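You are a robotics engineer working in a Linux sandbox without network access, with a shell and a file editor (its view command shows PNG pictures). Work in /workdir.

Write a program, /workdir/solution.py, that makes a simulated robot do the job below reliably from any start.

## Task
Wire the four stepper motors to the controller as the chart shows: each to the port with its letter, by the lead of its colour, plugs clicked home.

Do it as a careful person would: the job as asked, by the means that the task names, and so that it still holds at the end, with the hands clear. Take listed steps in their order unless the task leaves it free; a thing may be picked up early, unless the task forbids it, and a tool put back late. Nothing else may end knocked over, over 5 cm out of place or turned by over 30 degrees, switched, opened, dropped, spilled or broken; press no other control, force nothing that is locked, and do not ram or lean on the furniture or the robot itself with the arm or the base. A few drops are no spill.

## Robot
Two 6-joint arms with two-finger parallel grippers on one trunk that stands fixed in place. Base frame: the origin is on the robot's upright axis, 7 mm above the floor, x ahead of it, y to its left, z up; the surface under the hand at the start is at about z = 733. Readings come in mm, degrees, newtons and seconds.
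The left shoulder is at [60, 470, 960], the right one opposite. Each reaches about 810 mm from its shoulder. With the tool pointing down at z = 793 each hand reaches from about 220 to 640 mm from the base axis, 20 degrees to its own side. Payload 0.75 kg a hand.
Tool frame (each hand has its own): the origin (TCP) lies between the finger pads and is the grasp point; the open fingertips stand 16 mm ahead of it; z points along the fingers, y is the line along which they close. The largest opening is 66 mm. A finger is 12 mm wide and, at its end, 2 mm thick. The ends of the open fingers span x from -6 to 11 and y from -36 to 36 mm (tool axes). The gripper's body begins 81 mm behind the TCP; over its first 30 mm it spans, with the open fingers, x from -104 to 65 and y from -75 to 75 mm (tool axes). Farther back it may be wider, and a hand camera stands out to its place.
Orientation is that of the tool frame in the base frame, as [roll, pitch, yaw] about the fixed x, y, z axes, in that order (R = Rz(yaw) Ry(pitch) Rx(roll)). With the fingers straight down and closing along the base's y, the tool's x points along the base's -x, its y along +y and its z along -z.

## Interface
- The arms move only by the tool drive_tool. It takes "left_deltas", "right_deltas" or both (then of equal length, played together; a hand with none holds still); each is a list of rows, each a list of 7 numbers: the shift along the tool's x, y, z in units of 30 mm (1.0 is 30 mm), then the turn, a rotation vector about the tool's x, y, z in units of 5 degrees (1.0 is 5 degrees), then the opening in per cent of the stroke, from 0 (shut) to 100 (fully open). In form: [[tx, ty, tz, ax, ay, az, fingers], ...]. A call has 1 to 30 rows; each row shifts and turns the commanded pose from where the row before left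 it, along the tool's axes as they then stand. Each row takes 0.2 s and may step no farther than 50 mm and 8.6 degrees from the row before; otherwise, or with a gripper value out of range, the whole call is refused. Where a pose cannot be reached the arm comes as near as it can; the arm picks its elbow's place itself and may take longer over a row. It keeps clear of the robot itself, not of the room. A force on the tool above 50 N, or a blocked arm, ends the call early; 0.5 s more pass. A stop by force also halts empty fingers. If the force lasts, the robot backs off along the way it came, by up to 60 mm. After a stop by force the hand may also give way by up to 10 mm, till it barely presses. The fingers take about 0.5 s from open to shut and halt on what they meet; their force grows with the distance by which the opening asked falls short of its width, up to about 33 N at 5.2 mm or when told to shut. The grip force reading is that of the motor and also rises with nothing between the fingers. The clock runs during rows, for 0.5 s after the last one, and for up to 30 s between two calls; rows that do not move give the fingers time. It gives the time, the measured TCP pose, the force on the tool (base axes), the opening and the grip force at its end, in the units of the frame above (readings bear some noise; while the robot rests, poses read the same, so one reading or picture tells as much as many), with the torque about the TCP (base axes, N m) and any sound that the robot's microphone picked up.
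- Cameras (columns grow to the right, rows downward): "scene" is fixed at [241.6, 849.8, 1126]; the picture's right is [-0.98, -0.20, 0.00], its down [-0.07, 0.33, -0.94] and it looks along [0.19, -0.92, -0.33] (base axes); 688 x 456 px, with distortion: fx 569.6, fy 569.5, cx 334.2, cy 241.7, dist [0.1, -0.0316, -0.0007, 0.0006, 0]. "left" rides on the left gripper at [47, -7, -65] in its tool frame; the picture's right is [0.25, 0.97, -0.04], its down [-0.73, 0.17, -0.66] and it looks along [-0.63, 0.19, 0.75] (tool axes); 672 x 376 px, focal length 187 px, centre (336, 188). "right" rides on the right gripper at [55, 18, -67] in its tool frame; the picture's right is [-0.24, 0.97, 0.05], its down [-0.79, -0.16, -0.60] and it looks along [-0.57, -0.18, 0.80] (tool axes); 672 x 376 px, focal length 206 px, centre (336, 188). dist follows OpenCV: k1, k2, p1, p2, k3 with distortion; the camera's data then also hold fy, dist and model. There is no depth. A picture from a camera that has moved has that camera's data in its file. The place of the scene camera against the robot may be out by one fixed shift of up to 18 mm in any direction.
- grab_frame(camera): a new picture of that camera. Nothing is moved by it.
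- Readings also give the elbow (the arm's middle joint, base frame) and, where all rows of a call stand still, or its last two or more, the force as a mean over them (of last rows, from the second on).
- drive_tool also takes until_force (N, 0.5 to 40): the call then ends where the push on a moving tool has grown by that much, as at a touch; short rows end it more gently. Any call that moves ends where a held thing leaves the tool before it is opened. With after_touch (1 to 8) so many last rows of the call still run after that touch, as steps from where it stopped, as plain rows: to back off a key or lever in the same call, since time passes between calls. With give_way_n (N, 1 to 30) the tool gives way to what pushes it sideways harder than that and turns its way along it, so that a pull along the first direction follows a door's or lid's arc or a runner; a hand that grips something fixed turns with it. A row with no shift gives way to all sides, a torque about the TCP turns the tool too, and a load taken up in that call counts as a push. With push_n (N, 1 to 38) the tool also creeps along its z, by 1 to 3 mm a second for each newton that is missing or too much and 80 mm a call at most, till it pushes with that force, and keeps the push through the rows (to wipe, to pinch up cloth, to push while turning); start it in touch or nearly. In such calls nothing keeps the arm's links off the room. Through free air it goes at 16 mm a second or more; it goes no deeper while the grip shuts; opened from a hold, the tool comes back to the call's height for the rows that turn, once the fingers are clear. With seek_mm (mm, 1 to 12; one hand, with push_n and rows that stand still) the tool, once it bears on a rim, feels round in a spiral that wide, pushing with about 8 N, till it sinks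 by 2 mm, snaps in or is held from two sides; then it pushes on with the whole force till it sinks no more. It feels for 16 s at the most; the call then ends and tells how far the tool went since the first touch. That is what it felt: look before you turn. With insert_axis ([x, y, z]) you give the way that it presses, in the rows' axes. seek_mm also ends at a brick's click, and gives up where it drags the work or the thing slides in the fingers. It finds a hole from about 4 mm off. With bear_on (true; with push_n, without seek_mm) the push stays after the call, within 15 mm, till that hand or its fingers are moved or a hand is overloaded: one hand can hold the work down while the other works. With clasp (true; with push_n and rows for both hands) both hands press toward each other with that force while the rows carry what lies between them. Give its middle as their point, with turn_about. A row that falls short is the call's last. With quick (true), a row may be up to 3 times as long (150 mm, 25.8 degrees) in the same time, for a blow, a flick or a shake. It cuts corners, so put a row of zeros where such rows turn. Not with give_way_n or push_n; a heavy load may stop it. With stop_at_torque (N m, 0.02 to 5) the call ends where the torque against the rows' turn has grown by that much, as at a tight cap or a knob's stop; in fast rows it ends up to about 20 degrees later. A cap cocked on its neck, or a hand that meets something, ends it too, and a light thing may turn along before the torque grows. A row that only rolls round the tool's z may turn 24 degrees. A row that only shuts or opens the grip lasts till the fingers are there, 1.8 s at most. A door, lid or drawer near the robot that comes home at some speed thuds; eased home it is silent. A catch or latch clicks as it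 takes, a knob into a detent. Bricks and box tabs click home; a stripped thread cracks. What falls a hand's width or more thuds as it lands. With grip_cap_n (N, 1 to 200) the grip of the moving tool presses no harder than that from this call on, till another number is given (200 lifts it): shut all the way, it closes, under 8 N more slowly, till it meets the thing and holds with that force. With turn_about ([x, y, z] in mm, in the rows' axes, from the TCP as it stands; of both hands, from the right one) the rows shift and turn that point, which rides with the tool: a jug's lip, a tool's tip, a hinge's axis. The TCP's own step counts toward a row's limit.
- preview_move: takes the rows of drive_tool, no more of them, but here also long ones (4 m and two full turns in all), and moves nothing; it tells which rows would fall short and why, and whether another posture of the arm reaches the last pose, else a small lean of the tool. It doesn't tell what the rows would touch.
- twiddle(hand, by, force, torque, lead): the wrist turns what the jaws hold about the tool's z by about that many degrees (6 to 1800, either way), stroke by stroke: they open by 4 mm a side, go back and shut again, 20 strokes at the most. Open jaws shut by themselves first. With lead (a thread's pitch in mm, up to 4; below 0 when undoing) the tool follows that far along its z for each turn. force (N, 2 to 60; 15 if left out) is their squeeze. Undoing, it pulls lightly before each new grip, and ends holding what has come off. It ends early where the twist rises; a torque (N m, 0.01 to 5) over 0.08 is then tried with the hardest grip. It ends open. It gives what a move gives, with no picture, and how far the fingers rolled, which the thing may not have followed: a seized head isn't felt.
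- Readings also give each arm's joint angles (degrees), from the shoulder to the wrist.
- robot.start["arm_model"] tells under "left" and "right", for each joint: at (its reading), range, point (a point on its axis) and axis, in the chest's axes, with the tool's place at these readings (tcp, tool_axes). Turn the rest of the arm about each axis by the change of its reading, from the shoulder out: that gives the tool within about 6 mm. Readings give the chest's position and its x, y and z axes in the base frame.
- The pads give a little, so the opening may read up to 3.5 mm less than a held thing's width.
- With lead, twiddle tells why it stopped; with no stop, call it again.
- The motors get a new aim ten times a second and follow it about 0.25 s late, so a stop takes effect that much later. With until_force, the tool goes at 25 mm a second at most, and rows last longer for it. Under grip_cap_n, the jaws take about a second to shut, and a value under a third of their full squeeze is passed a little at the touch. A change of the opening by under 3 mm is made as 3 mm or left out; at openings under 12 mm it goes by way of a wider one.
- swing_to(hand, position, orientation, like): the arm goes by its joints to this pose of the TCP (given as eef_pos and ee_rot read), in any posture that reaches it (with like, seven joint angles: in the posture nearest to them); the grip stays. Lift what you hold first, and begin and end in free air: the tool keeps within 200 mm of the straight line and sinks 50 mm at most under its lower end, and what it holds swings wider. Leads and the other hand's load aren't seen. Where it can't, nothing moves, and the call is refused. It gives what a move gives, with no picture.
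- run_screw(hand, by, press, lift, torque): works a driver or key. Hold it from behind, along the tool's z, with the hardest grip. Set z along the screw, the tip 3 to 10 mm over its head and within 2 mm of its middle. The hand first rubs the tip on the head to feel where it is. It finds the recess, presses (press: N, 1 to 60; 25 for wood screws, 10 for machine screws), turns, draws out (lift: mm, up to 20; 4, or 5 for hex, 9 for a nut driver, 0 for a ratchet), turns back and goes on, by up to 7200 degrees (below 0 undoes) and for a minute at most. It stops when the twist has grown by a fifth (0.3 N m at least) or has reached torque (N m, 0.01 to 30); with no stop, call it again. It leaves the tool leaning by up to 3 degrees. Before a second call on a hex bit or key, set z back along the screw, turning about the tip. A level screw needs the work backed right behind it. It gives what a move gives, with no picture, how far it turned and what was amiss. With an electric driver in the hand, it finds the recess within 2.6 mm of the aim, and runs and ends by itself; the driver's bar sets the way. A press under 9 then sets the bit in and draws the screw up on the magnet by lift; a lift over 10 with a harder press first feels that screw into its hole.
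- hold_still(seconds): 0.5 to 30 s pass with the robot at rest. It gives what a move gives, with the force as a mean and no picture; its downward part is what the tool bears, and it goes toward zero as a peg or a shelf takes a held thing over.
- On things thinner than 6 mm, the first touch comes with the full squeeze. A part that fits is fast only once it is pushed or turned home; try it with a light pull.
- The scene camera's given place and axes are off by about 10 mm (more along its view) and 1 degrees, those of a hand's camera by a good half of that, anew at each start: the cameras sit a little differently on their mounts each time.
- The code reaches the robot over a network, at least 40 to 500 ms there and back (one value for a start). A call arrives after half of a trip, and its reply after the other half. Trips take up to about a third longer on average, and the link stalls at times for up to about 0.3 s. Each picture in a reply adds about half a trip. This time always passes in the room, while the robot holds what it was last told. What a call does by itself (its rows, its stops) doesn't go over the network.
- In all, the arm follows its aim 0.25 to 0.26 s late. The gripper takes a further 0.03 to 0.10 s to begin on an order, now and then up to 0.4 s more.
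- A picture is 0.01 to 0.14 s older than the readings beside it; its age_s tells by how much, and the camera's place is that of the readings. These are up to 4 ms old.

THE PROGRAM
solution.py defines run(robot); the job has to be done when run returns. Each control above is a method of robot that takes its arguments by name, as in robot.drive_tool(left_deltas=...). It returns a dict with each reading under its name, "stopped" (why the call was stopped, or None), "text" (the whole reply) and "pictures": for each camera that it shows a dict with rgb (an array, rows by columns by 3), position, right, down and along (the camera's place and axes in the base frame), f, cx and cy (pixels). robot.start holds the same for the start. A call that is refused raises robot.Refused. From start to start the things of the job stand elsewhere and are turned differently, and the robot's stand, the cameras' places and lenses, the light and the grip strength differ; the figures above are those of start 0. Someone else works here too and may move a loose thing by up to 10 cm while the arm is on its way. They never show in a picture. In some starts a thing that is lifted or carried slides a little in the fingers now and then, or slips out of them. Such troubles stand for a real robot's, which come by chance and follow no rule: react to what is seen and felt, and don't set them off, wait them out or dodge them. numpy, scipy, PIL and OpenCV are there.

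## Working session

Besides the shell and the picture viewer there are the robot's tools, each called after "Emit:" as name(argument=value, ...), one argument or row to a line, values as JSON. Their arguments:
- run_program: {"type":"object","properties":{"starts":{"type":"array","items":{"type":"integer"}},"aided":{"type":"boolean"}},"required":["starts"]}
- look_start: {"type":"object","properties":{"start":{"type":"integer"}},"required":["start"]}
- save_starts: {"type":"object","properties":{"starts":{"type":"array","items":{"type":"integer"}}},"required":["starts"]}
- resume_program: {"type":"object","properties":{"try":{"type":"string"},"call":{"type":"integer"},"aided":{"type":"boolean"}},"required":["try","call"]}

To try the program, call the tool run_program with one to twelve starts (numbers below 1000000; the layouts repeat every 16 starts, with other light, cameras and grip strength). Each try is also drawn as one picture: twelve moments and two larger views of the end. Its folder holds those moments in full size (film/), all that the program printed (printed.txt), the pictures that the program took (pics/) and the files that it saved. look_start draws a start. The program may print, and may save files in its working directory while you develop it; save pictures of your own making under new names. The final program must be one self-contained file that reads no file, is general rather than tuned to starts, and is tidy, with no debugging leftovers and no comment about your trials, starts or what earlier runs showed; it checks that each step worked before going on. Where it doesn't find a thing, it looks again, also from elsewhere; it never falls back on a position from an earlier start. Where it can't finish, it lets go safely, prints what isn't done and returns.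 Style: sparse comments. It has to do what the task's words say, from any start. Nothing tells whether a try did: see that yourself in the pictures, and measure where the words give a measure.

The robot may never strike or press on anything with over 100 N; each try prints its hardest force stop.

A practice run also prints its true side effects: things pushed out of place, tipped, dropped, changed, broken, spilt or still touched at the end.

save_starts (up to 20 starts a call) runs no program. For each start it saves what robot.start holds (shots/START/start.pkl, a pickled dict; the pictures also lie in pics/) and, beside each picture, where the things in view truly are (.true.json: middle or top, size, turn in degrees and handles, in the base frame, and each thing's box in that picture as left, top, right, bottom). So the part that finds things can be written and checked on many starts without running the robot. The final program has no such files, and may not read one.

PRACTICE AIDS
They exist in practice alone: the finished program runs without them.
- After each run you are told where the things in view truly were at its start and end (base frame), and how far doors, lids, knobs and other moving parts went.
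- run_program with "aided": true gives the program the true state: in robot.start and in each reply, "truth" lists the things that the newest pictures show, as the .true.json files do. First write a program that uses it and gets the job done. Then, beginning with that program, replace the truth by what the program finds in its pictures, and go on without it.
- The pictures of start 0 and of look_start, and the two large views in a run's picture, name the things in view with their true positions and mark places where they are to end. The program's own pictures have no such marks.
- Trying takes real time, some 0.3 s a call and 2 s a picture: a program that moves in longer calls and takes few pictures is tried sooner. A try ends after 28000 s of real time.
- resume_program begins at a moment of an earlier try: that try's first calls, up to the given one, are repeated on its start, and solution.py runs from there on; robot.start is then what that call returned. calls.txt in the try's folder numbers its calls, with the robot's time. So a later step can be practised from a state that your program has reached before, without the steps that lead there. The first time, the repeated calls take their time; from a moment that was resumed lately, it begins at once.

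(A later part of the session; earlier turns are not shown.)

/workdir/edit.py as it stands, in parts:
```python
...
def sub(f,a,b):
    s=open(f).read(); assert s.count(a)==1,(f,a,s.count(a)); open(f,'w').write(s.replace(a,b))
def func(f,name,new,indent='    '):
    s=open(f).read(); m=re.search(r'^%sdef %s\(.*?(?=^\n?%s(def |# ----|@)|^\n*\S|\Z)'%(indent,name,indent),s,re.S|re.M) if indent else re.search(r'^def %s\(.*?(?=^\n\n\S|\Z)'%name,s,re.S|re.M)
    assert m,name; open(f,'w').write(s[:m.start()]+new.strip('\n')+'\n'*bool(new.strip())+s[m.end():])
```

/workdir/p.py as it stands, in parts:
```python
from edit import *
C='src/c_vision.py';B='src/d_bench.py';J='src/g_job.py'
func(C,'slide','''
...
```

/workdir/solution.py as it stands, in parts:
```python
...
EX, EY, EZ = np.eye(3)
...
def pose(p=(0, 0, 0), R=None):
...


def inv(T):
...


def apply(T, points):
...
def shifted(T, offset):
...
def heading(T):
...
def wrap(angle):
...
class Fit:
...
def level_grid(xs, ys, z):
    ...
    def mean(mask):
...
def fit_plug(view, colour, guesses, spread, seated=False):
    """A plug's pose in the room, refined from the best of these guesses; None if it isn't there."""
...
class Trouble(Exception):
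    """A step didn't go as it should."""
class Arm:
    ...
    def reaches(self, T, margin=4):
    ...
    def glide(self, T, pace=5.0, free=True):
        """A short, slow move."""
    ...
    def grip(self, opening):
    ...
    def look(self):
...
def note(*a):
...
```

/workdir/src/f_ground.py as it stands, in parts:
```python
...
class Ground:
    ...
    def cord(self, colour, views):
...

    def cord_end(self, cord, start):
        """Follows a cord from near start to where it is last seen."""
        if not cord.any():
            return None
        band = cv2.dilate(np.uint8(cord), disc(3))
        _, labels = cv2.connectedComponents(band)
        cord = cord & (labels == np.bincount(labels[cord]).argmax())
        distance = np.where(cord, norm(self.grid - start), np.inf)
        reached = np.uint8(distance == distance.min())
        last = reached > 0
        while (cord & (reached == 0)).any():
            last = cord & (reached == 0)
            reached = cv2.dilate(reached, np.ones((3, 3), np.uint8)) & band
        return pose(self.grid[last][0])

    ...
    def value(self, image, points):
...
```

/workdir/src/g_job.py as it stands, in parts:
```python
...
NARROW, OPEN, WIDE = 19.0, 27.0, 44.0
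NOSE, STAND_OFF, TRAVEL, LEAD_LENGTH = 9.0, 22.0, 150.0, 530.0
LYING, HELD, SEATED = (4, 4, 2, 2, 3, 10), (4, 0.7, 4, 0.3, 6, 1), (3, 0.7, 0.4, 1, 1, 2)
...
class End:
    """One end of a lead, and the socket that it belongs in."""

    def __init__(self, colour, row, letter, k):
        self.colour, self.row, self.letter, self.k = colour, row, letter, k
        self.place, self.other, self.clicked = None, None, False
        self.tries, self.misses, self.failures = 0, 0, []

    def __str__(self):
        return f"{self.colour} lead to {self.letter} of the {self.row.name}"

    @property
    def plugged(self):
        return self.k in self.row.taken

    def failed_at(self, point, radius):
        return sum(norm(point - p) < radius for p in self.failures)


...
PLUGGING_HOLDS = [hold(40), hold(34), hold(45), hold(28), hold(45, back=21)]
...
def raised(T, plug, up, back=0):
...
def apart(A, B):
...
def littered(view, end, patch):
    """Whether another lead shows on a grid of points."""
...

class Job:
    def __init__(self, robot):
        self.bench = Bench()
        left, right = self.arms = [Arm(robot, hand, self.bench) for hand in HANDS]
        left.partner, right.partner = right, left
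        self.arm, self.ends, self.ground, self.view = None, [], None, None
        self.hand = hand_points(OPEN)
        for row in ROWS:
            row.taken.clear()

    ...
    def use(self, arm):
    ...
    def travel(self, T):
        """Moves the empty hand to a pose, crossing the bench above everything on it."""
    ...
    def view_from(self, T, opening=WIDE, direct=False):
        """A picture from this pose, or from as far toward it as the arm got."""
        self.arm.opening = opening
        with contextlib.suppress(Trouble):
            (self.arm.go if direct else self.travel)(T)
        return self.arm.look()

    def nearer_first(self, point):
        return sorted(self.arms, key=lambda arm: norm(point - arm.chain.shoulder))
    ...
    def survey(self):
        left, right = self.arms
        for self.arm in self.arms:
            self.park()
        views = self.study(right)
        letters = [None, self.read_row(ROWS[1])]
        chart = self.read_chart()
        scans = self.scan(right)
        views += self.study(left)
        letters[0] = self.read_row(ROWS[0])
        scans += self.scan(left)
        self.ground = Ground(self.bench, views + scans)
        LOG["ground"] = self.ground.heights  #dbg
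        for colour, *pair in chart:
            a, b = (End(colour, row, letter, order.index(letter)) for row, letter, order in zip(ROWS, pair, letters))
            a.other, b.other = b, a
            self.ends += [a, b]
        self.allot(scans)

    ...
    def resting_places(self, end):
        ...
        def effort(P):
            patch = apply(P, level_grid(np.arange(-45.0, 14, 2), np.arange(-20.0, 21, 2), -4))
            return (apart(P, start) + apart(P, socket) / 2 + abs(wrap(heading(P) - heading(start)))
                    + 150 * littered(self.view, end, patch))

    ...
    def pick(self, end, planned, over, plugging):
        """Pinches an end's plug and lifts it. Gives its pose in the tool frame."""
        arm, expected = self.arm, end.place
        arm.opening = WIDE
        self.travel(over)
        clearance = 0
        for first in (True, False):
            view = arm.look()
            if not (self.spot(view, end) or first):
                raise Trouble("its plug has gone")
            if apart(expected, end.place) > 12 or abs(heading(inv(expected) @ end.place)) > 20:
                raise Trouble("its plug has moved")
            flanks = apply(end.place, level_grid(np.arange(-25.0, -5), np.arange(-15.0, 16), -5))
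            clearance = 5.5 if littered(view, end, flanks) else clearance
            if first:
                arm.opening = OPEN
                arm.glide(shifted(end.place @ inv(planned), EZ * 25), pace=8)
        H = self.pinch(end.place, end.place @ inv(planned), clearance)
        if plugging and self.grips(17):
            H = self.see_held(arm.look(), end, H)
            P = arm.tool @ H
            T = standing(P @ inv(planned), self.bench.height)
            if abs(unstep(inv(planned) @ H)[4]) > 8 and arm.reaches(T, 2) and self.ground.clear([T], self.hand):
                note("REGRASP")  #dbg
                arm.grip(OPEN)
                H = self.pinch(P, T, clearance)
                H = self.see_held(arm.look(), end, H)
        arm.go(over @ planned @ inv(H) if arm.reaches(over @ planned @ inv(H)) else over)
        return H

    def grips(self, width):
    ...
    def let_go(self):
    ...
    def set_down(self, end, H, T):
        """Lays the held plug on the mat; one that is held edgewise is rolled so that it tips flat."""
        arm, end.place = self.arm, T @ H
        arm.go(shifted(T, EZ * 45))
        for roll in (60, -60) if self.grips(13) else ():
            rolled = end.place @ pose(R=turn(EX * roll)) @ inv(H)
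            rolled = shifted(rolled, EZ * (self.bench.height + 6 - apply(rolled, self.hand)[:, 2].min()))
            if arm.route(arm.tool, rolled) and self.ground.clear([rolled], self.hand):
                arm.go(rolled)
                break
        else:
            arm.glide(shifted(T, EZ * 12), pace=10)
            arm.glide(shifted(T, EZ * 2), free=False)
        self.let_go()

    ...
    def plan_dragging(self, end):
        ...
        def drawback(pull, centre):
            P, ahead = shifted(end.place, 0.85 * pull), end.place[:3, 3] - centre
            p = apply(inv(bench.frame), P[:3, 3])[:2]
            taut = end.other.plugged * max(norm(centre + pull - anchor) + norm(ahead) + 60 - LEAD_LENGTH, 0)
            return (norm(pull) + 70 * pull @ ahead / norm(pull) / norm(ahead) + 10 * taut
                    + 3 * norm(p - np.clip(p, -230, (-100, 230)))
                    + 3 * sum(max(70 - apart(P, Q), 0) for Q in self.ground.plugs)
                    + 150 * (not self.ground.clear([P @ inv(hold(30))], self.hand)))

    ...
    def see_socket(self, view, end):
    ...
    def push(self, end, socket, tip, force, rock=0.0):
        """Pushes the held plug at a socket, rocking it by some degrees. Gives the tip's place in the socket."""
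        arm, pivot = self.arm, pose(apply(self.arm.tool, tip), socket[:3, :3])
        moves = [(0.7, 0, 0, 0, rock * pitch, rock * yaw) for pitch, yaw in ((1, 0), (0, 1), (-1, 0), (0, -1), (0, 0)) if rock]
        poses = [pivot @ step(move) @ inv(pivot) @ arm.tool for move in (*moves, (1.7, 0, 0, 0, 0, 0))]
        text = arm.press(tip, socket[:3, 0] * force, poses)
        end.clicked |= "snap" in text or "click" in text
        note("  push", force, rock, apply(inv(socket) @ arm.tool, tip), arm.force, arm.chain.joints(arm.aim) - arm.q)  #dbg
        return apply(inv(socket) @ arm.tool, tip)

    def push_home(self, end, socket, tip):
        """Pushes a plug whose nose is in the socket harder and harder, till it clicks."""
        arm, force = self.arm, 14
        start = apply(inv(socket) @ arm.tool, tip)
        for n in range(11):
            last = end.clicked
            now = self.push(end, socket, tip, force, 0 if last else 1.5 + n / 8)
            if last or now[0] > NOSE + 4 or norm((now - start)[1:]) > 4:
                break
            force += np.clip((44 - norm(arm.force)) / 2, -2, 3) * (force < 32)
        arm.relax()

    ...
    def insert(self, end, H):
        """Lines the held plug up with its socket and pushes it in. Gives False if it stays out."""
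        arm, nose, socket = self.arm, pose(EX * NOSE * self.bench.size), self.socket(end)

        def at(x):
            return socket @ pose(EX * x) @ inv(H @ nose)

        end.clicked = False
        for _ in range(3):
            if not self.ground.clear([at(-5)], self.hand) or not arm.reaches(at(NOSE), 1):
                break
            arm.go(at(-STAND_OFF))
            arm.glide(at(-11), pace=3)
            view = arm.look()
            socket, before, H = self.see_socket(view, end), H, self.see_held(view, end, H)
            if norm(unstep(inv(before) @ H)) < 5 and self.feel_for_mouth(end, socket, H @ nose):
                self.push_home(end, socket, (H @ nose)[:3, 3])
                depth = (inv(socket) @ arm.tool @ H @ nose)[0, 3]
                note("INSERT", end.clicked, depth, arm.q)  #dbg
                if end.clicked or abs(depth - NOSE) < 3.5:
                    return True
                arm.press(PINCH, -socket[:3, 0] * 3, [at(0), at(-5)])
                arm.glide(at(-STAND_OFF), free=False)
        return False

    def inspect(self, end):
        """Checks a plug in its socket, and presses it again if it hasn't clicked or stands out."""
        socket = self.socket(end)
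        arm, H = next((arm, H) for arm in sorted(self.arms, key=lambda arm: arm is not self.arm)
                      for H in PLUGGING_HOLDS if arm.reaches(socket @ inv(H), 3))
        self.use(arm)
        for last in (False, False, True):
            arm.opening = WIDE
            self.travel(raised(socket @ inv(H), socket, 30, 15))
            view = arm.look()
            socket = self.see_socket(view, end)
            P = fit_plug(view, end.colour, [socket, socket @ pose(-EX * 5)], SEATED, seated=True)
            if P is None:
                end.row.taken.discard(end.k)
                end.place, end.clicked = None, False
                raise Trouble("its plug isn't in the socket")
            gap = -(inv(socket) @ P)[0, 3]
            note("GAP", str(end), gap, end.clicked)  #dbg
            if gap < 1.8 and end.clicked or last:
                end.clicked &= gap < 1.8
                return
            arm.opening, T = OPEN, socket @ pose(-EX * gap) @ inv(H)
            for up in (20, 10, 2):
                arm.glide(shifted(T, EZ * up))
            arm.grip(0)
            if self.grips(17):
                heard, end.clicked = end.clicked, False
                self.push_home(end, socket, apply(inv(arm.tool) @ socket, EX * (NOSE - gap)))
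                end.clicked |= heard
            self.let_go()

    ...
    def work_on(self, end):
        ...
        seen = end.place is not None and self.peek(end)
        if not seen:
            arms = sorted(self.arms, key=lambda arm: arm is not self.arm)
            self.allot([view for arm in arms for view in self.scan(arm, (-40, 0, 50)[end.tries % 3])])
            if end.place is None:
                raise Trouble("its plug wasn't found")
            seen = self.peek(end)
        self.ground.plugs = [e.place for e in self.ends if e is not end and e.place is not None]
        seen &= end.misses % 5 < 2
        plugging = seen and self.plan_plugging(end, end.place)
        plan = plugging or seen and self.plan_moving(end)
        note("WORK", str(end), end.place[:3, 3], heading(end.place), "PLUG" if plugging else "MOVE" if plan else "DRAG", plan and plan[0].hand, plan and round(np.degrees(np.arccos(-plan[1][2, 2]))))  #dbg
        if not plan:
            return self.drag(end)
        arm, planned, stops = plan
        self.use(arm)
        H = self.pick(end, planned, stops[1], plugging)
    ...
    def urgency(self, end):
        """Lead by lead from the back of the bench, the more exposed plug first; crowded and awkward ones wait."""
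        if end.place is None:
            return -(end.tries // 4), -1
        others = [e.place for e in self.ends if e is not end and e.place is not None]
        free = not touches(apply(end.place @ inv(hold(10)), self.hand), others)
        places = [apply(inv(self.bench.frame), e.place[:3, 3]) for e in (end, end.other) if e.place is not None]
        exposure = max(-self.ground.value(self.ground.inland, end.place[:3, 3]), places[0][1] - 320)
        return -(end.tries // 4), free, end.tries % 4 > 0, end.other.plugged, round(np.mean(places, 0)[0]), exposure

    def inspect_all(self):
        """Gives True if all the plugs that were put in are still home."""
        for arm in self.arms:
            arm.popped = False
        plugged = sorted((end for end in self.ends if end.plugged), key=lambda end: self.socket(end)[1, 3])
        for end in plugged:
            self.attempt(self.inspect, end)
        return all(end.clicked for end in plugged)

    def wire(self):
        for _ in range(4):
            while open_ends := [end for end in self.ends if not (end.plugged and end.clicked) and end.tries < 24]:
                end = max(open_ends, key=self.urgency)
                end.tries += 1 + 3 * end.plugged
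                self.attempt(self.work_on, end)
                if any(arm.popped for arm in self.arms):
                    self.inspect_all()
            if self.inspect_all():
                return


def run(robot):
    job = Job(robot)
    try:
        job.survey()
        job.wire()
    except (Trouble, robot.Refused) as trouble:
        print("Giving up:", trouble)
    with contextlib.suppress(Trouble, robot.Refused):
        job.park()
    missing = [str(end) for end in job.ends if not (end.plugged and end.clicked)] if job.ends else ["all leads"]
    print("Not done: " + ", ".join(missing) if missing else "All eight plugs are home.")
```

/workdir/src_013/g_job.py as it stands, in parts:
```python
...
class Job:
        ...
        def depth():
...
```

View /workdir/v/m.jpg

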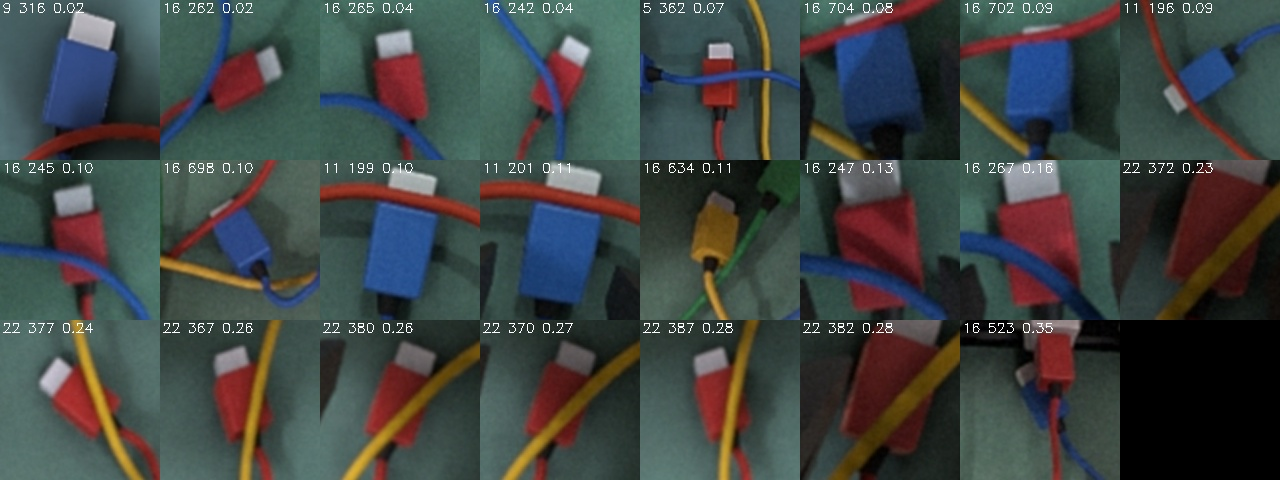

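```bash
cd /workdir && python3 - <<'E'
from edit import *
f='src/g_job.py'
sub(f,'''self.place, self.other, self.clicked = None, None, False
        self.tries, self.misses, self.failures = 0, 0, []''','''self.place = self.other = None
        self.clicks = self.tries = self.misses = 0
        self.failures, self.rests = [], []''')
sub(f,'''    def failed_at(self''','''    @property
    def done(self):
        return self.plugged and self.clicks > 0

    def failed_at(self''')
sub(f,'''class Job:
''','''def covered(view, end):
    """Whether another lead lies over an end's plug; after many tries that is put up with."""
    top = apply(end.place, level_grid(np.arange(-25.0, 5), np.arange(-6.0, 7), 6))
    return end.tries < 9 and littered(view, end, top)


def crowded(view, end, P):
    """Whether another lead passes close by a place for a plug."""
    return littered(view, end, apply(P, level_grid(np.arange(-45.0, 14, 2), np.arange(-20.0, 21, 2), -4)))


class Job:
''')
sub(f,'self.arm, self.ends, self.ground, self.view = None, [], None, None','self.arm = self.ground = self.view = None\n        self.ends, self.depths = [], {}')
sub(f,'''        for colour, *pair in chart:
''','''        for colour, *pair in chart:
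            self.depths[colour] = self.ground.depth(self.ground.cord(colour, scans))
''')
sub(f,'''            patch = apply(P, level_grid(np.arange(-45.0, 14, 2), np.arange(-20.0, 21, 2), -4))
            return (apart(P, start) + apart(P, socket) / 2 + abs(wrap(heading(P) - heading(start)))
                    + 150 * littered(self.view, end, patch))''','''            return (apart(P, start) + apart(P, socket) / 2 + abs(wrap(heading(P) - heading(start)))
                    + 150 * crowded(self.view, end, P) + 80 * sum(apart(P, Q) < 30 for Q in end.rests))''')
sub(f,'''        arm, end.place = self.arm, T @ H
''','''        arm, end.place = self.arm, T @ H
        end.rests.append(end.place)
''')
sub(f,'''                raise Trouble("its plug has moved")
''','''                raise Trouble("its plug has moved")
            if covered(view, end):
                raise Trouble("its plug lies under another lead")
''')
sub(f,'np.clip(p, -230, (-100, 230)))','np.clip(p, (-190, -230), (-100, 230))) + 100 * crowded(self.view, end, P)')
sub(f,'''end.clicked |= "snap" in text or "click" in text''','''end.clicks += "snap" in text or "click" in text''')
sub(f,'''def push_home(self, end, socket, tip):
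        """Pushes a plug whose nose is in the socket harder and harder, till it clicks."""''','''def push_home(self, end, socket, tip, earlier_clicks=0):
        """Pushes a plug whose nose is in the socket harder and harder, till it clicks."""''')
sub(f,'last = end.clicked','last = end.clicks > earlier_clicks')
sub(f,'''        end.clicked = False
        for _ in range(3):''','''        end.clicks = 0
        for _ in range(3):''')
sub(f,'note("INSERT", end.clicked,','note("INSERT", end.clicks > 0,')
sub(f,'if end.clicked or abs(depth','if end.clicks or abs(depth')
func(f,'inspect','''
    def inspect(self, end):
        """Checks a plug in its socket, and presses it again if it hasn't clicked or stands out."""
        socket, arms = self.socket(end), sorted(self.arms, key=lambda arm: arm is not self.arm)
        arm, H = next((arm, H) for margin, arm, H in itertools.product((9, 3, -np.inf), arms, PLUGGING_HOLDS)
                      if arm.reaches(socket @ inv(H), margin))
        self.use(arm)
        for last in (False, False, True):
            view = self.view_from(raised(socket @ inv(H), socket, 30, 15))
            socket = self.see_socket(view, end)
            P = fit_plug(view, end.colour, [socket, socket @ pose(-EX * 5)], SEATED, seated=True)
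            if P is None:
                end.row.taken.discard(end.k)
                end.place, end.clicks = None, 0
                raise Trouble("its plug isn't in the socket")
            gap = -(inv(socket) @ P)[0, 3]
            note("GAP", str(end), gap, end.clicks)  #dbg
            if gap < 1.8 and end.clicks or last:
                end.clicks *= gap < 1.8
                return
            arm.opening, T = OPEN, socket @ pose(-EX * gap) @ inv(H)
            for up in (20, 10, 2):
                arm.glide(shifted(T, EZ * up))
            arm.grip(0)
            if self.grips(17):
                self.push_home(end, socket, apply(inv(arm.tool) @ socket, EX * (NOSE - gap)), end.clicks)
            self.let_go()
'''.replace('''            view = self.view_from(raised(socket @ inv(H), socket, 30, 15))
''','''            arm.opening = WIDE
            self.travel(raised(socket @ inv(H), socket, 30, 15))
            view = arm.look()
'''))
sub(f,'seen &= end.misses % 5 < 2','seen = seen and end.misses % 5 < 2 and not covered(self.view, end)')
sub(f,'''        places = [apply(inv(self.bench.frame), e.place[:3, 3]) for e in (end, end.other) if e.place is not None]
        exposure = max(-self.ground.value(self.ground.inland, end.place[:3, 3]), places[0][1] - 320)
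        return -(end.tries // 4), free, end.tries % 4 > 0, end.other.plugged, round(np.mean(places, 0)[0]), exposure''','''        p = end.place[:3, 3]
        exposure = max(-self.ground.value(self.ground.inland, p), apply(inv(self.bench.frame), p)[1] - 320)
        return -(end.tries // 4), free, end.tries % 4 > 0, end.other.plugged, self.depths[end.colour], exposure''')
sub(f,'return all(end.clicked for end in plugged)','return all(end.done for end in plugged)')
sub(f,'if not (end.plugged and end.clicked) and end.tries < 24','if not end.done and end.tries < 24')
sub(f,'if not (end.plugged and end.clicked)] if job.ends','if not end.done] if job.ends')
sub(f,'''        job.survey()
''','''        with contextlib.suppress(Trouble):
            job.survey()
        if not job.ends:
            job.survey()
''')
f='src/f_ground.py'
sub(f,'''    def cord_end(self''','''    def depth(self, cord):
        """How far back a cord lies where it passes the rows."""
        p = apply(inv(self.bench.frame), self.grid[cord])
        return np.mean([*p[(abs(p[:, 1]) < 225) & (p[:, 0] < 0), 0], 0])

    def cord_end(self''')
E
grep -n "clicked" src/*.py; python3 build.py && python3 -m pyflakes solution.py 2>&1 | head
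```

```text
src/g_job.py:583:        """Checks a plug in its socket, and presses it again if it hasn't clicked or stands out."""
1785 lines
python3.13: No module named pyflakes
```

Emit:
run_program(
  starts=[10,13,18,16,21,27],
  aided=true,
)

```text
start 10: the program ran to its end; ended at 708 s after 410 calls; force stops 0; side effects: none; picture: runs/021_start10/film.png
truly, at the start (base frame, mm): green motor lead middle [292.0, 141.0, 740.0]; green motor plug middle [268.0, 381.0, 745.0], turned 1.0 degrees; green motor plug middle [281.0, -86.0, 745.0], turned 147.0 degrees; yellow motor lead middle [334.0, 40.0, 740.0]; yellow motor plug middle [322.0, 289.0, 745.0], turned 1.0 degrees; yellow motor plug middle [346.0, -209.0, 745.0], turned -177.0 degrees; blue motor lead middle [369.0, 92.0, 741.0]; blue motor plug middle [347.0, 334.0, 745.0], turned -3.0 degrees; blue motor plug middle [438.0, -138.0, 745.0], turned -140.0 degrees; red motor lead middle [435.0, 92.0, 742.0]; red motor plug middle [418.0, 332.0, 745.0], turned 27.0 degrees; red motor plug middle [381.0, -147.0, 745.0], turned 162.0 degrees; dusting brush middle [298.0, 491.0, 795.0], turned -66.0 degrees; dropper bottle middle [255.0, 445.0, 794.0], turned -59.0 degrees; cleaning caddy middle [481.0, 533.0, 759.0], turned -93.0 degrees; grease pot middle [254.0, 577.0, 772.0], turned -117.0 degrees
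truly, at the end (base frame, mm): green motor lead middle [388.0, 149.0, 752.0]; green motor plug middle [512.0, 221.0, 767.0], turned -87.0 degrees; green motor plug middle [517.0, 61.0, 768.0], turned -87.0 degrees; yellow motor lead middle [445.0, 63.0, 758.0]; yellow motor plug middle [510.0, 265.0, 767.0], turned -87.0 degrees; yellow motor plug middle [524.0, -134.0, 768.0], turned -89.0 degrees; blue motor lead middle [412.0, 78.0, 749.0]; blue motor plug middle [513.0, 177.0, 767.0], turned -89.0 degrees; blue motor plug middle [522.0, -69.0, 768.0], turned -89.0 degrees; red motor lead middle [416.0, 141.0, 749.0]; red motor plug middle [509.0, 309.0, 767.0], turned -87.0 degrees; red motor plug middle [519.0, -4.0, 768.0], turned -90.0 degrees; dropper bottle middle [255.0, 445.0, 794.0], turned -59.0 degrees; dusting brush middle [298.0, 491.0, 795.0], turned -66.0 degrees; bed glue stick middle [282.0, 683.0, 788.0], turned -90.0 degrees; cleaning caddy middle [481.0, 533.0, 759.0], turned -93.0 degrees
All eight plugs are home.

start 13: the program ran to its end; ended at 633 s after 433 calls; force stops 0; side effects: none; picture: runs/021_start13/film.png
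truly, at the start (base frame, mm): green motor lead middle [296.0, -71.0, 744.0]; green motor plug middle [311.0, 159.0, 749.0], turned -29.0 degrees; green motor plug middle [251.0, -296.0, 749.0], turned 167.0 degrees; yellow motor lead middle [347.0, 10.0, 744.0]; yellow motor plug middle [369.0, 258.0, 749.0], turned -5.0 degrees; yellow motor plug middle [326.0, -237.0, 749.0], turned 175.0 degrees; blue motor lead middle [444.0, -23.0, 744.0]; blue motor plug middle [479.0, 200.0, 749.0], turned -36.0 degrees; blue motor plug middle [353.0, -233.0, 749.0], turned 150.0 degrees; red motor lead middle [495.0, -2.0, 746.0]; red motor plug middle [521.0, 222.0, 749.0], turned 6.0 degrees; red motor plug middle [417.0, -207.0, 749.0], turned -178.0 degrees; dropper bottle middle [361.0, 326.0, 794.0], turned -75.0 degrees; dusting brush middle [311.0, 376.0, 795.0], turned -74.0 degrees; grease pot middle [332.0, 475.0, 774.0], turned -85.0 degrees; bed glue stick middle [342.0, 567.0, 789.0], turned -126.0 degrees
truly, at the end (base frame, mm): green motor lead middle [409.0, 39.0, 755.0]; green motor plug middle [542.0, 99.0, 770.0], turned -95.0 degrees; green motor plug middle [526.0, -61.0, 771.0], turned -94.0 degrees; yellow motor lead middle [454.0, -48.0, 761.0]; yellow motor plug middle [546.0, 142.0, 770.0], turned -95.0 degrees; yellow motor plug middle [507.0, -254.0, 771.0], turned -99.0 degrees; blue motor lead middle [415.0, -52.0, 752.0]; blue motor plug middle [538.0, 58.0, 770.0], turned -98.0 degrees; blue motor plug middle [514.0, -190.0, 771.0], turned -95.0 degrees; red motor lead middle [435.0, 39.0, 752.0]; red motor plug middle [550.0, 184.0, 770.0], turned -95.0 degrees; red motor plug middle [520.0, -125.0, 771.0], turned -97.0 degrees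; dusting brush middle [311.0, 376.0, 795.0], turned -74.0 degrees; dropper bottle middle [361.0, 326.0, 794.0], turned -75.0 degrees; cleaning caddy middle [543.0, 477.0, 762.0], turned -64.0 degrees
All eight plugs are home.

start 18: the program ran to its end; ended at 619 s after 432 calls; force stops 0; side effects: none; picture: runs/021_start18/film.png
truly, at the start (base frame, mm): green motor lead middle [313.0, -1.0, 747.0]; green motor plug middle [373.0, 240.0, 751.0], turned -14.0 degrees; green motor plug middle [254.0, -242.0, 751.0], turned 166.0 degrees; yellow motor lead middle [312.0, -76.0, 749.0]; yellow motor plug middle [318.0, 164.0, 751.0], turned -16.0 degrees; yellow motor plug middle [349.0, -314.0, 751.0], turned -146.0 degrees; blue motor lead middle [321.0, -98.0, 747.0]; blue motor plug middle [386.0, 141.0, 751.0], turned -15.0 degrees; blue motor plug middle [256.0, -338.0, 751.0], turned 165.0 degrees; red motor lead middle [480.0, -2.0, 747.0]; red motor plug middle [407.0, 185.0, 751.0], turned 71.0 degrees; red motor plug middle [405.0, -217.0, 751.0], turned 158.0 degrees; dropper bottle middle [304.0, 320.0, 793.0], turned -108.0 degrees; dusting brush middle [371.0, 357.0, 794.0], turned -108.0 degrees; grease pot middle [335.0, 471.0, 774.0], turned -90.0 degrees
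truly, at the end (base frame, mm): green motor lead middle [399.0, -10.0, 758.0]; green motor plug middle [529.0, 44.0, 773.0], turned -95.0 degrees; green motor plug middle [515.0, -116.0, 774.0], turned -95.0 degrees; yellow motor lead middle [444.0, -106.0, 763.0]; yellow motor plug middle [533.0, 87.0, 773.0], turned -94.0 degrees; yellow motor plug middle [498.0, -310.0, 774.0], turned -95.0 degrees; blue motor lead middle [401.0, -108.0, 755.0]; blue motor plug middle [525.0, 1.0, 773.0], turned -94.0 degrees; blue motor plug middle [503.0, -246.0, 774.0], turned -95.0 degrees; red motor lead middle [423.0, -15.0, 754.0]; red motor plug middle [536.0, 129.0, 773.0], turned -93.0 degrees; red motor plug middle [509.0, -181.0, 774.0], turned -96.0 degrees; dropper bottle middle [304.0, 320.0, 793.0], turned -108.0 degrees; dusting brush middle [371.0, 357.0, 794.0], turned -108.0 degrees; grease pot middle [335.0, 471.0, 774.0], turned -90.0 degrees; bed glue stick middle [405.0, 527.0, 788.0], turned -109.0 degrees
All eight plugs are home.

start 16: the program ran to its end; ended at 783 s after 482 calls; force stops 0; side effects: none; picture: runs/021_start16/film.png
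truly, at the start (base frame, mm): green motor lead middle [355.0, 122.0, 736.0]; green motor plug middle [395.0, 367.0, 740.0], turned 0.0 degrees; green motor plug middle [267.0, -108.0, 740.0], turned 153.0 degrees; yellow motor lead middle [335.0, 34.0, 736.0]; yellow motor plug middle [281.0, 275.0, 740.0], turned -2.0 degrees; yellow motor plug middle [380.0, -209.0, 740.0], turned -170.0 degrees; blue motor lead middle [498.0, 138.0, 736.0]; blue motor plug middle [482.0, 374.0, 740.0], turned 15.0 degrees; blue motor plug middle [440.0, -80.0, 740.0], turned 132.0 degrees; red motor lead middle [510.0, 124.0, 736.0]; red motor plug middle [423.0, 347.0, 740.0], turned 34.0 degrees; red motor plug middle [500.0, -115.0, 740.0], turned 163.0 degrees; dusting brush middle [327.0, 485.0, 788.0], turned -133.0 degrees; dropper bottle middle [259.0, 430.0, 786.0], turned -122.0 degrees; grease pot middle [254.0, 570.0, 765.0], turned -43.0 degrees; cleaning caddy middle [480.0, 578.0, 754.0], turned -52.0 degrees
truly, at the end (base frame, mm): green motor lead middle [406.0, 134.0, 745.0]; green motor plug middle [527.0, 217.0, 762.0], turned -86.0 degrees; green motor plug middle [537.0, 57.0, 763.0], turned -85.0 degrees; yellow motor lead middle [463.0, 57.0, 755.0]; yellow motor plug middle [524.0, 261.0, 762.0], turned -85.0 degrees; yellow motor plug middle [551.0, -137.0, 763.0], turned -88.0 degrees; blue motor lead middle [428.0, 65.0, 744.0]; blue motor plug middle [530.0, 173.0, 762.0], turned -85.0 degrees; blue motor plug middle [546.0, -72.0, 763.0], turned -89.0 degrees; red motor lead middle [430.0, 139.0, 742.0]; red motor plug middle [520.0, 305.0, 762.0], turned -85.0 degrees; red motor plug middle [542.0, -7.0, 763.0], turned -88.0 degrees;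 dropper bottle middle [259.0, 430.0, 786.0], turned -122.0 degrees; dusting brush middle [327.0, 485.0, 788.0], turned -133.0 degrees; grease pot middle [254.0, 570.0, 765.0], turned -43.0 degrees; bed glue stick middle [275.0, 672.0, 781.0], turned -68.0 degrees
All eight plugs are home.

start 21: the program ran to its end; ended at 817 s after 477 calls; force stops 0; side effects: none; picture: runs/021_start21/film.png
truly, at the start (base frame, mm): green motor lead middle [331.0, 24.0, 746.0]; green motor plug middle [367.0, 246.0, 750.0], turned -55.0 degrees; green motor plug middle [331.0, -217.0, 750.0], turned 171.0 degrees; yellow motor lead middle [399.0, -53.0, 746.0]; yellow motor plug middle [338.0, 180.0, 750.0], turned 23.0 degrees; yellow motor plug middle [363.0, -288.0, 750.0], turned 161.0 degrees; blue motor lead middle [445.0, 52.0, 746.0]; blue motor plug middle [411.0, 292.0, 750.0], turned -3.0 degrees; blue motor plug middle [507.0, -186.0, 750.0], turned -176.0 degrees; red motor lead middle [531.0, -53.0, 746.0]; red motor plug middle [507.0, 180.0, 750.0], turned -14.0 degrees; red motor plug middle [560.0, -295.0, 750.0], turned 167.0 degrees; dropper bottle middle [283.0, 330.0, 793.0], turned -92.0 degrees; dusting brush middle [315.0, 380.0, 794.0], turned -98.0 degrees; grease pot middle [293.0, 456.0, 773.0], turned -83.0 degrees; bed glue stick middle [370.0, 519.0, 788.0], turned -130.0 degrees
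truly, at the end (base frame, mm): green motor lead middle [416.0, 23.0, 756.0]; green motor plug middle [542.0, 100.0, 772.0], turned -89.0 degrees; green motor plug middle [545.0, -61.0, 773.0], turned -89.0 degrees; yellow motor lead middle [472.0, -59.0, 762.0]; yellow motor plug middle [541.0, 143.0, 772.0], turned -87.0 degrees; yellow motor plug middle [549.0, -256.0, 773.0], turned -90.0 degrees; blue motor lead middle [438.0, -53.0, 753.0]; blue motor plug middle [543.0, 57.0, 772.0], turned -90.0 degrees; blue motor plug middle [548.0, -191.0, 773.0], turned -89.0 degrees; red motor lead middle [445.0, 30.0, 753.0]; red motor plug middle [540.0, 187.0, 772.0], turned -89.0 degrees; red motor plug middle [546.0, -126.0, 773.0], turned -89.0 degrees; dusting brush middle [315.0, 380.0, 794.0], turned -98.0 degrees; dropper bottle middle [283.0, 330.0, 793.0], turned -92.0 degrees; grease pot middle [293.0, 456.0, 773.0], turned -83.0 degrees; bed glue stick middle [370.0, 519.0, 788.0], turned -130.0 degrees
red lead to X of the motors: the fingers didn't get its plug alone
red lead to X of the motors: the fingers didn't get its plug alone
All eight plugs are home.

start 27: the program ran to its end; ended at 934 s after 609 calls; force stops 0; side effects: none; picture: runs/021_start27/film.png
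truly, at the start (base frame, mm): green motor lead middle [363.0, 137.0, 745.0]; green motor plug middle [309.0, 373.0, 750.0], turned 1.0 degrees; green motor plug middle [424.0, -99.0, 750.0], turned -172.0 degrees; yellow motor lead middle [362.0, 46.0, 746.0]; yellow motor plug middle [350.0, 291.0, 750.0], turned -3.0 degrees; yellow motor plug middle [423.0, -195.0, 750.0], turned -165.0 degrees; blue motor lead middle [499.0, 40.0, 745.0]; blue motor plug middle [421.0, 248.0, 750.0], turned 67.0 degrees; blue motor plug middle [514.0, -187.0, 750.0], turned -132.0 degrees; red motor lead middle [542.0, 79.0, 745.0]; red motor plug middle [437.0, 286.0, 750.0], turned 52.0 degrees; red motor plug middle [556.0, -159.0, 750.0], turned 171.0 degrees; dropper bottle middle [318.0, 459.0, 794.0], turned -84.0 degrees; dusting brush middle [251.0, 533.0, 795.0], turned -60.0 degrees; grease pot middle [257.0, 591.0, 774.0], turned -43.0 degrees
truly, at the end (base frame, mm): green motor lead middle [426.0, 152.0, 754.0]; green motor plug middle [543.0, 241.0, 772.0], turned -84.0 degrees; green motor plug middle [562.0, 81.0, 772.0], turned -81.0 degrees; yellow motor lead middle [506.0, 73.0, 766.0]; yellow motor plug middle [538.0, 284.0, 773.0], turned -81.0 degrees; yellow motor plug middle [585.0, -112.0, 772.0], turned -85.0 degrees; blue motor lead middle [519.0, 102.0, 753.0]; blue motor plug middle [548.0, 196.0, 773.0], turned -82.0 degrees; blue motor plug middle [577.0, -48.0, 772.0], turned -83.0 degrees; red motor lead middle [452.0, 157.0, 753.0]; red motor plug middle [533.0, 329.0, 772.0], turned -83.0 degrees; red motor plug middle [569.0, 17.0, 772.0], turned -84.0 degrees; dropper bottle middle [318.0, 459.0, 794.0], turned -84.0 degrees; dusting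 brush middle [251.0, 533.0, 795.0], turned -60.0 degrees; grease pot middle [257.0, 591.0, 774.0], turned -43.0 degrees; bed glue stick middle [252.0, 702.0, 789.0], turned -97.0 degrees
blue lead to E of the controller: the fingers didn't get its plug alone
blue lead to E of the controller: its plug has gone
All eight plugs are home.
```

```bash
cd /workdir && cp -r src src_021 && python3 summ.py 021; grep -h " chi " runs/021*/notes.txt | cut -c1-150; grep -n "WORK\|TROUBLE\|drag\|CORD\|width" runs/021_start21/notes.txt | head -24| cut -c1-150;  grep -n "WORK\|TROUBLE\|drag\|CORD\|width" runs/021_start27/notes.txt | cut -c1-150
```

```text
runs/021_start10 {'PLUG': 8, 'snap': 8, 'probe': 8, 'insT': 8, 'MOVE': 1} [0.42, 0.31, 0.53, -0.02, 0.3, -0.15, 0.29, 0.19] ['25.42']
runs/021_start13 {'MOVE': 2, 'PLUG': 8, 'probe': 8, 'snap': 8, 'insT': 8} [0.65, 0.25, 0.41, 0.13, 0.91, 0.27, 0.66, 0.69] ['22.9']
runs/021_start16 {'MOVE': 3, 'PLUG': 8, 'snap': 8, 'probe': 8, 'insT': 8, 'DRAG': 1} [0.57, 0.61, 0.68, 0.15, 0.56, 0.09, 0.63, 1.29] ['30.05']
runs/021_start18 {'MOVE': 1, 'PLUG': 8, 'probe': 8, 'snap': 8, 'insT': 8, 'DRAG': 1} [0.57, 0.13, 0.82, -0.26, 0.21, 0.11, 0.57, 0.59] ['22.95']
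runs/021_start21 {'MOVE': 2, "T:the fingers didn't get its plu": 2, 'DRAG': 2, 'PLUG': 8, 'probe': 8, 'snap': 8, 'insT': 8} [0.43, 0.05, 0.0, -0.36, 0.71, -0.03, 0.48, 0.38] ['27.66']
runs/021_start27 {'MOVE': 5, 'PLUG': 9, 'probe': 12, 'snap': 8, 'insT': 8, 'regrasp': 1, 'DRAG': 2, "T:the fingers didn't get its plu": 1, 'T:its plug has gone': 1} [0.52, 0.14, 0.24, 0.52, 0.46, 0.77, 0.84, 0.67] ['37.54']
  54.9 #20 chi [1, 2, 1, 2, 2, 1, 0, 0, 0, 2, 0]
 129.0 #51 chi [2, 2, 3, 2, 2, 1, 1, 1, 1, 3, 0, 2, 1, 1, 1, 3, 1, 0, 2, 1, 1, 0, 0, 0, 1, 3]
  49.3 #20 chi [1, 1, 1, 1, 1, 1, 2, 3, 1, 2, 1, 1, 1, 2]
 109.1 #50 chi [1, 1, 0, 1, 1, 1, 3, 2, 1, 2, 1, 1, 0, 3, 1, 1, 1, 0, 2, 0, 0, 1, 2, 1, 1, 0, 0, 1]
  51.9 #20 chi [1, 1, 1, 1, 1, 2, 1, 4, 1, 2, 1, 2, 0, 1]
 116.8 #50 chi [1, 1, 1, 2, 2, 2, 1, 4, 1, 2, 1, 3, 0, 2, 0, 2, 1, 0, 2, 1, 2, 1, 1, 0, 0, 0, 1, 1, 2]
  48.1 #20 chi [0, 1, 1, 1, 2, 1, 6, 4, 1, 0, 1, 1, 0, 6]
 107.4 #50 chi [0, 1, 1, 1, 2, 1, 5, 4, 1, 0, 0, 1, 1, 10, 0, 1, 1, 1, 1, 1, 2, 3, 1, 1, 2, 1, 1, 2]
  53.1 #20 chi [1, 1, 0, 1, 1, 2, 1, 2, 1, 1, 1, 1, 0, 3]
 118.4 #50 chi [1, 1, 0, 1, 2, 2, 1, 2, 1, 1, 0, 1, 0, 4, 0, 0, 0, 0, 1, 1, 0, 1, 1, 1, 0, 0, 0, 1, 2]
  50.0 #20 chi [1, 0, 1, 0, 1, 1, 0, 0, 1]
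 113.5 #50 chi [4, 2, 1, 1, 0, 1, 0, 0, 2, 0, 2, 2, 1, 1, 1, 5, 1, 1, 0, 0, 1, 2, 0, 2, 1]
93: 143.6 #64 WORK red lead to X of the motors [ 556.71 -304.13  748.99] -102.26 MOVE right 25
99: 169.4 #76 width 0.0 clearance 0
100: 169.4 #76 TROUBLE the fingers didn't get its plug alone
105: 185.2 #82 WORK red lead to X of the motors [ 556.76 -303.41  748.99] -102.88 MOVE right 25
111: 209.1 #93 width 0.0 clearance 0
112: 209.1 #93 TROUBLE the fingers didn't get its plug alone
117: 225.4 #99 WORK red lead to X of the motors [ 519.96 -299.49  748.99] -117.58 DRAG False False
118: 225.4 #99 drag 49.58 [ 543.83 -256.32  743.99] [ 439.91 -196.32  743.99] right -30 35
121: 247.8 #108 cord width 2.0
130: 271.9 #117 WORK red lead to X of the motors [ 401.65 -231.61  748.99] -146.21 PLUG right 34
137: 290.2 #129 width 16.55 clearance 0
184: 360.9 #172 CORD END
193: 369.6 #175 WORK red lead to X of the controller [517.23 281.94 748.99] 71.8 DRAG None None
194: 369.6 #175 drag 49.32 [502.93 235.   743.99] [442.93 131.08 743.99] left 0 0
197: 381.8 #183 cord width 2.0
206: 394.5 #191 WORK red lead to X of the controller [472.11 171.13 748.99] 43.24 PLUG left 40
213: 408.8 #202 width 16.55 clearance 0
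255: 444.8 #227 WORK blue lead to E of the controller [400.97 335.21 748.99] 87.99 PLUG left 40
262: 460.3 #238 width 16.96 clearance 0
303: 499.2 #263 WORK blue lead to E of the motors [ 489.04 -265.87  748.99] -92.98 PLUG right 40
309: 514.4 #273 width 16.96 clearance 0
348: 548.0 #297 WORK yellow lead to Y of the motors [ 357.69 -300.59  748.99] -108.93 PLUG right 40
355: 564.0 #308 width 16.96 clearance 0
395: 603.5 #334 WORK yellow lead to Y of the controller [341.01 167.02 748.99] 97.58 PLUG left 40
123: 138.0 #63 WORK red lead to X of the motors [ 547.01 -171.95  749.13] -99.48 MOVE right 10
130: 165.1 #75 width 17.09 clearance 0
135: 183.2 #85 WORK red lead to X of the motors [429.63 -37.05 749.13] -38.53 PLUG left 45
140: 202.6 #97 width 17.09 clearance 5.5
186: 239.4 #124 WORK red lead to X of the controller [490.01 379.63 749.13] 91.98 MOVE left 20
194: 254.2 #136 width 17.09 clearance 0
203: 267.4 #146 WORK red lead to X of the controller [455.51 337.9  749.13] 61.32 PLUG left 40
211: 281.5 #158 width 17.09 clearance 0
224: 291.1 #167 width 17.09 clearance 0
268: 328.3 #193 WORK blue lead to E of the motors [ 512.3  -199.76  749.13] -46.84 PLUG right 40
276: 343.4 #206 width 16.89 clearance 0
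318: 379.2 #232 WORK blue lead to E of the controller [405.47 256.23 749.13] 154.28 DRAG False False
319: 379.2 #232 drag 48.74 [449.87 236.75 744.13] [449.87 176.75 744.13] left 0 0
323: 394.0 #241 cord width 2.4
328: 407.0 #249 WORK blue lead to E of the controller [402.17 207.22 749.13] -178.88 DRAG False False
329: 407.0 #249 drag 48.3 [450.16 209.49 744.13] [495.16 131.55 744.13] left 0 0
333: 422.3 #258 cord width 2.4
336: 436.8 #266 WORK blue lead to E of the controller [453.24 117.98 749.13] -145.21 MOVE left 10
344: 459.9 #279 width 20.04 clearance 0
345: 459.9 #279 TROUBLE the fingers didn't get its plug alone
348: 474.6 #285 WORK blue lead to E of the controller [452.21 119.88 749.13] -146.65 MOVE left 10
356: 498.0 #298 width 17.09 clearance 0
361: 520.6 #309 WORK green lead to Z of the controller [304.93 387.33 749.13] 91.6 PLUG left 40
369: 535.7 #321 width 16.89 clearance 0
419: 589.8 #359 WORK green lead to Z of the motors [ 431.49 -136.4   749.13] -71.86 MOVE right 25
426: 604.1 #370 width 17.09 clearance 0
431: 616.5 #380 WORK green lead to Z of the motors [467.81 -70.37 749.13] -30.02 PLUG left 40
437: 636.0 #392 width 16.89 clearance 0
475: 672.6 #418 WORK yellow lead to Y of the motors [ 417.79 -202.63  749.13] -72.26 PLUG right 40
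482: 687.5 #431 width 17.09 clearance 0
520: 724.3 #457 WORK yellow lead to Y of the controller [349.65 288.58 749.13] 101.81 PLUG left 40
528: 739.4 #469 width 17.09 clearance 0
566: 774.0 #494 WORK blue lead to E of the controller [423.47 208.66 749.13] 64.73 PLUG left 40
575: 780.2 #499 TROUBLE its plug has gone
578: 786.2 #504 WORK blue lead to E of the controller [419.85 209.23 749.13] 62.55 PLUG left 40
587: 796.7 #513 width 17.09 clearance 5.5
```

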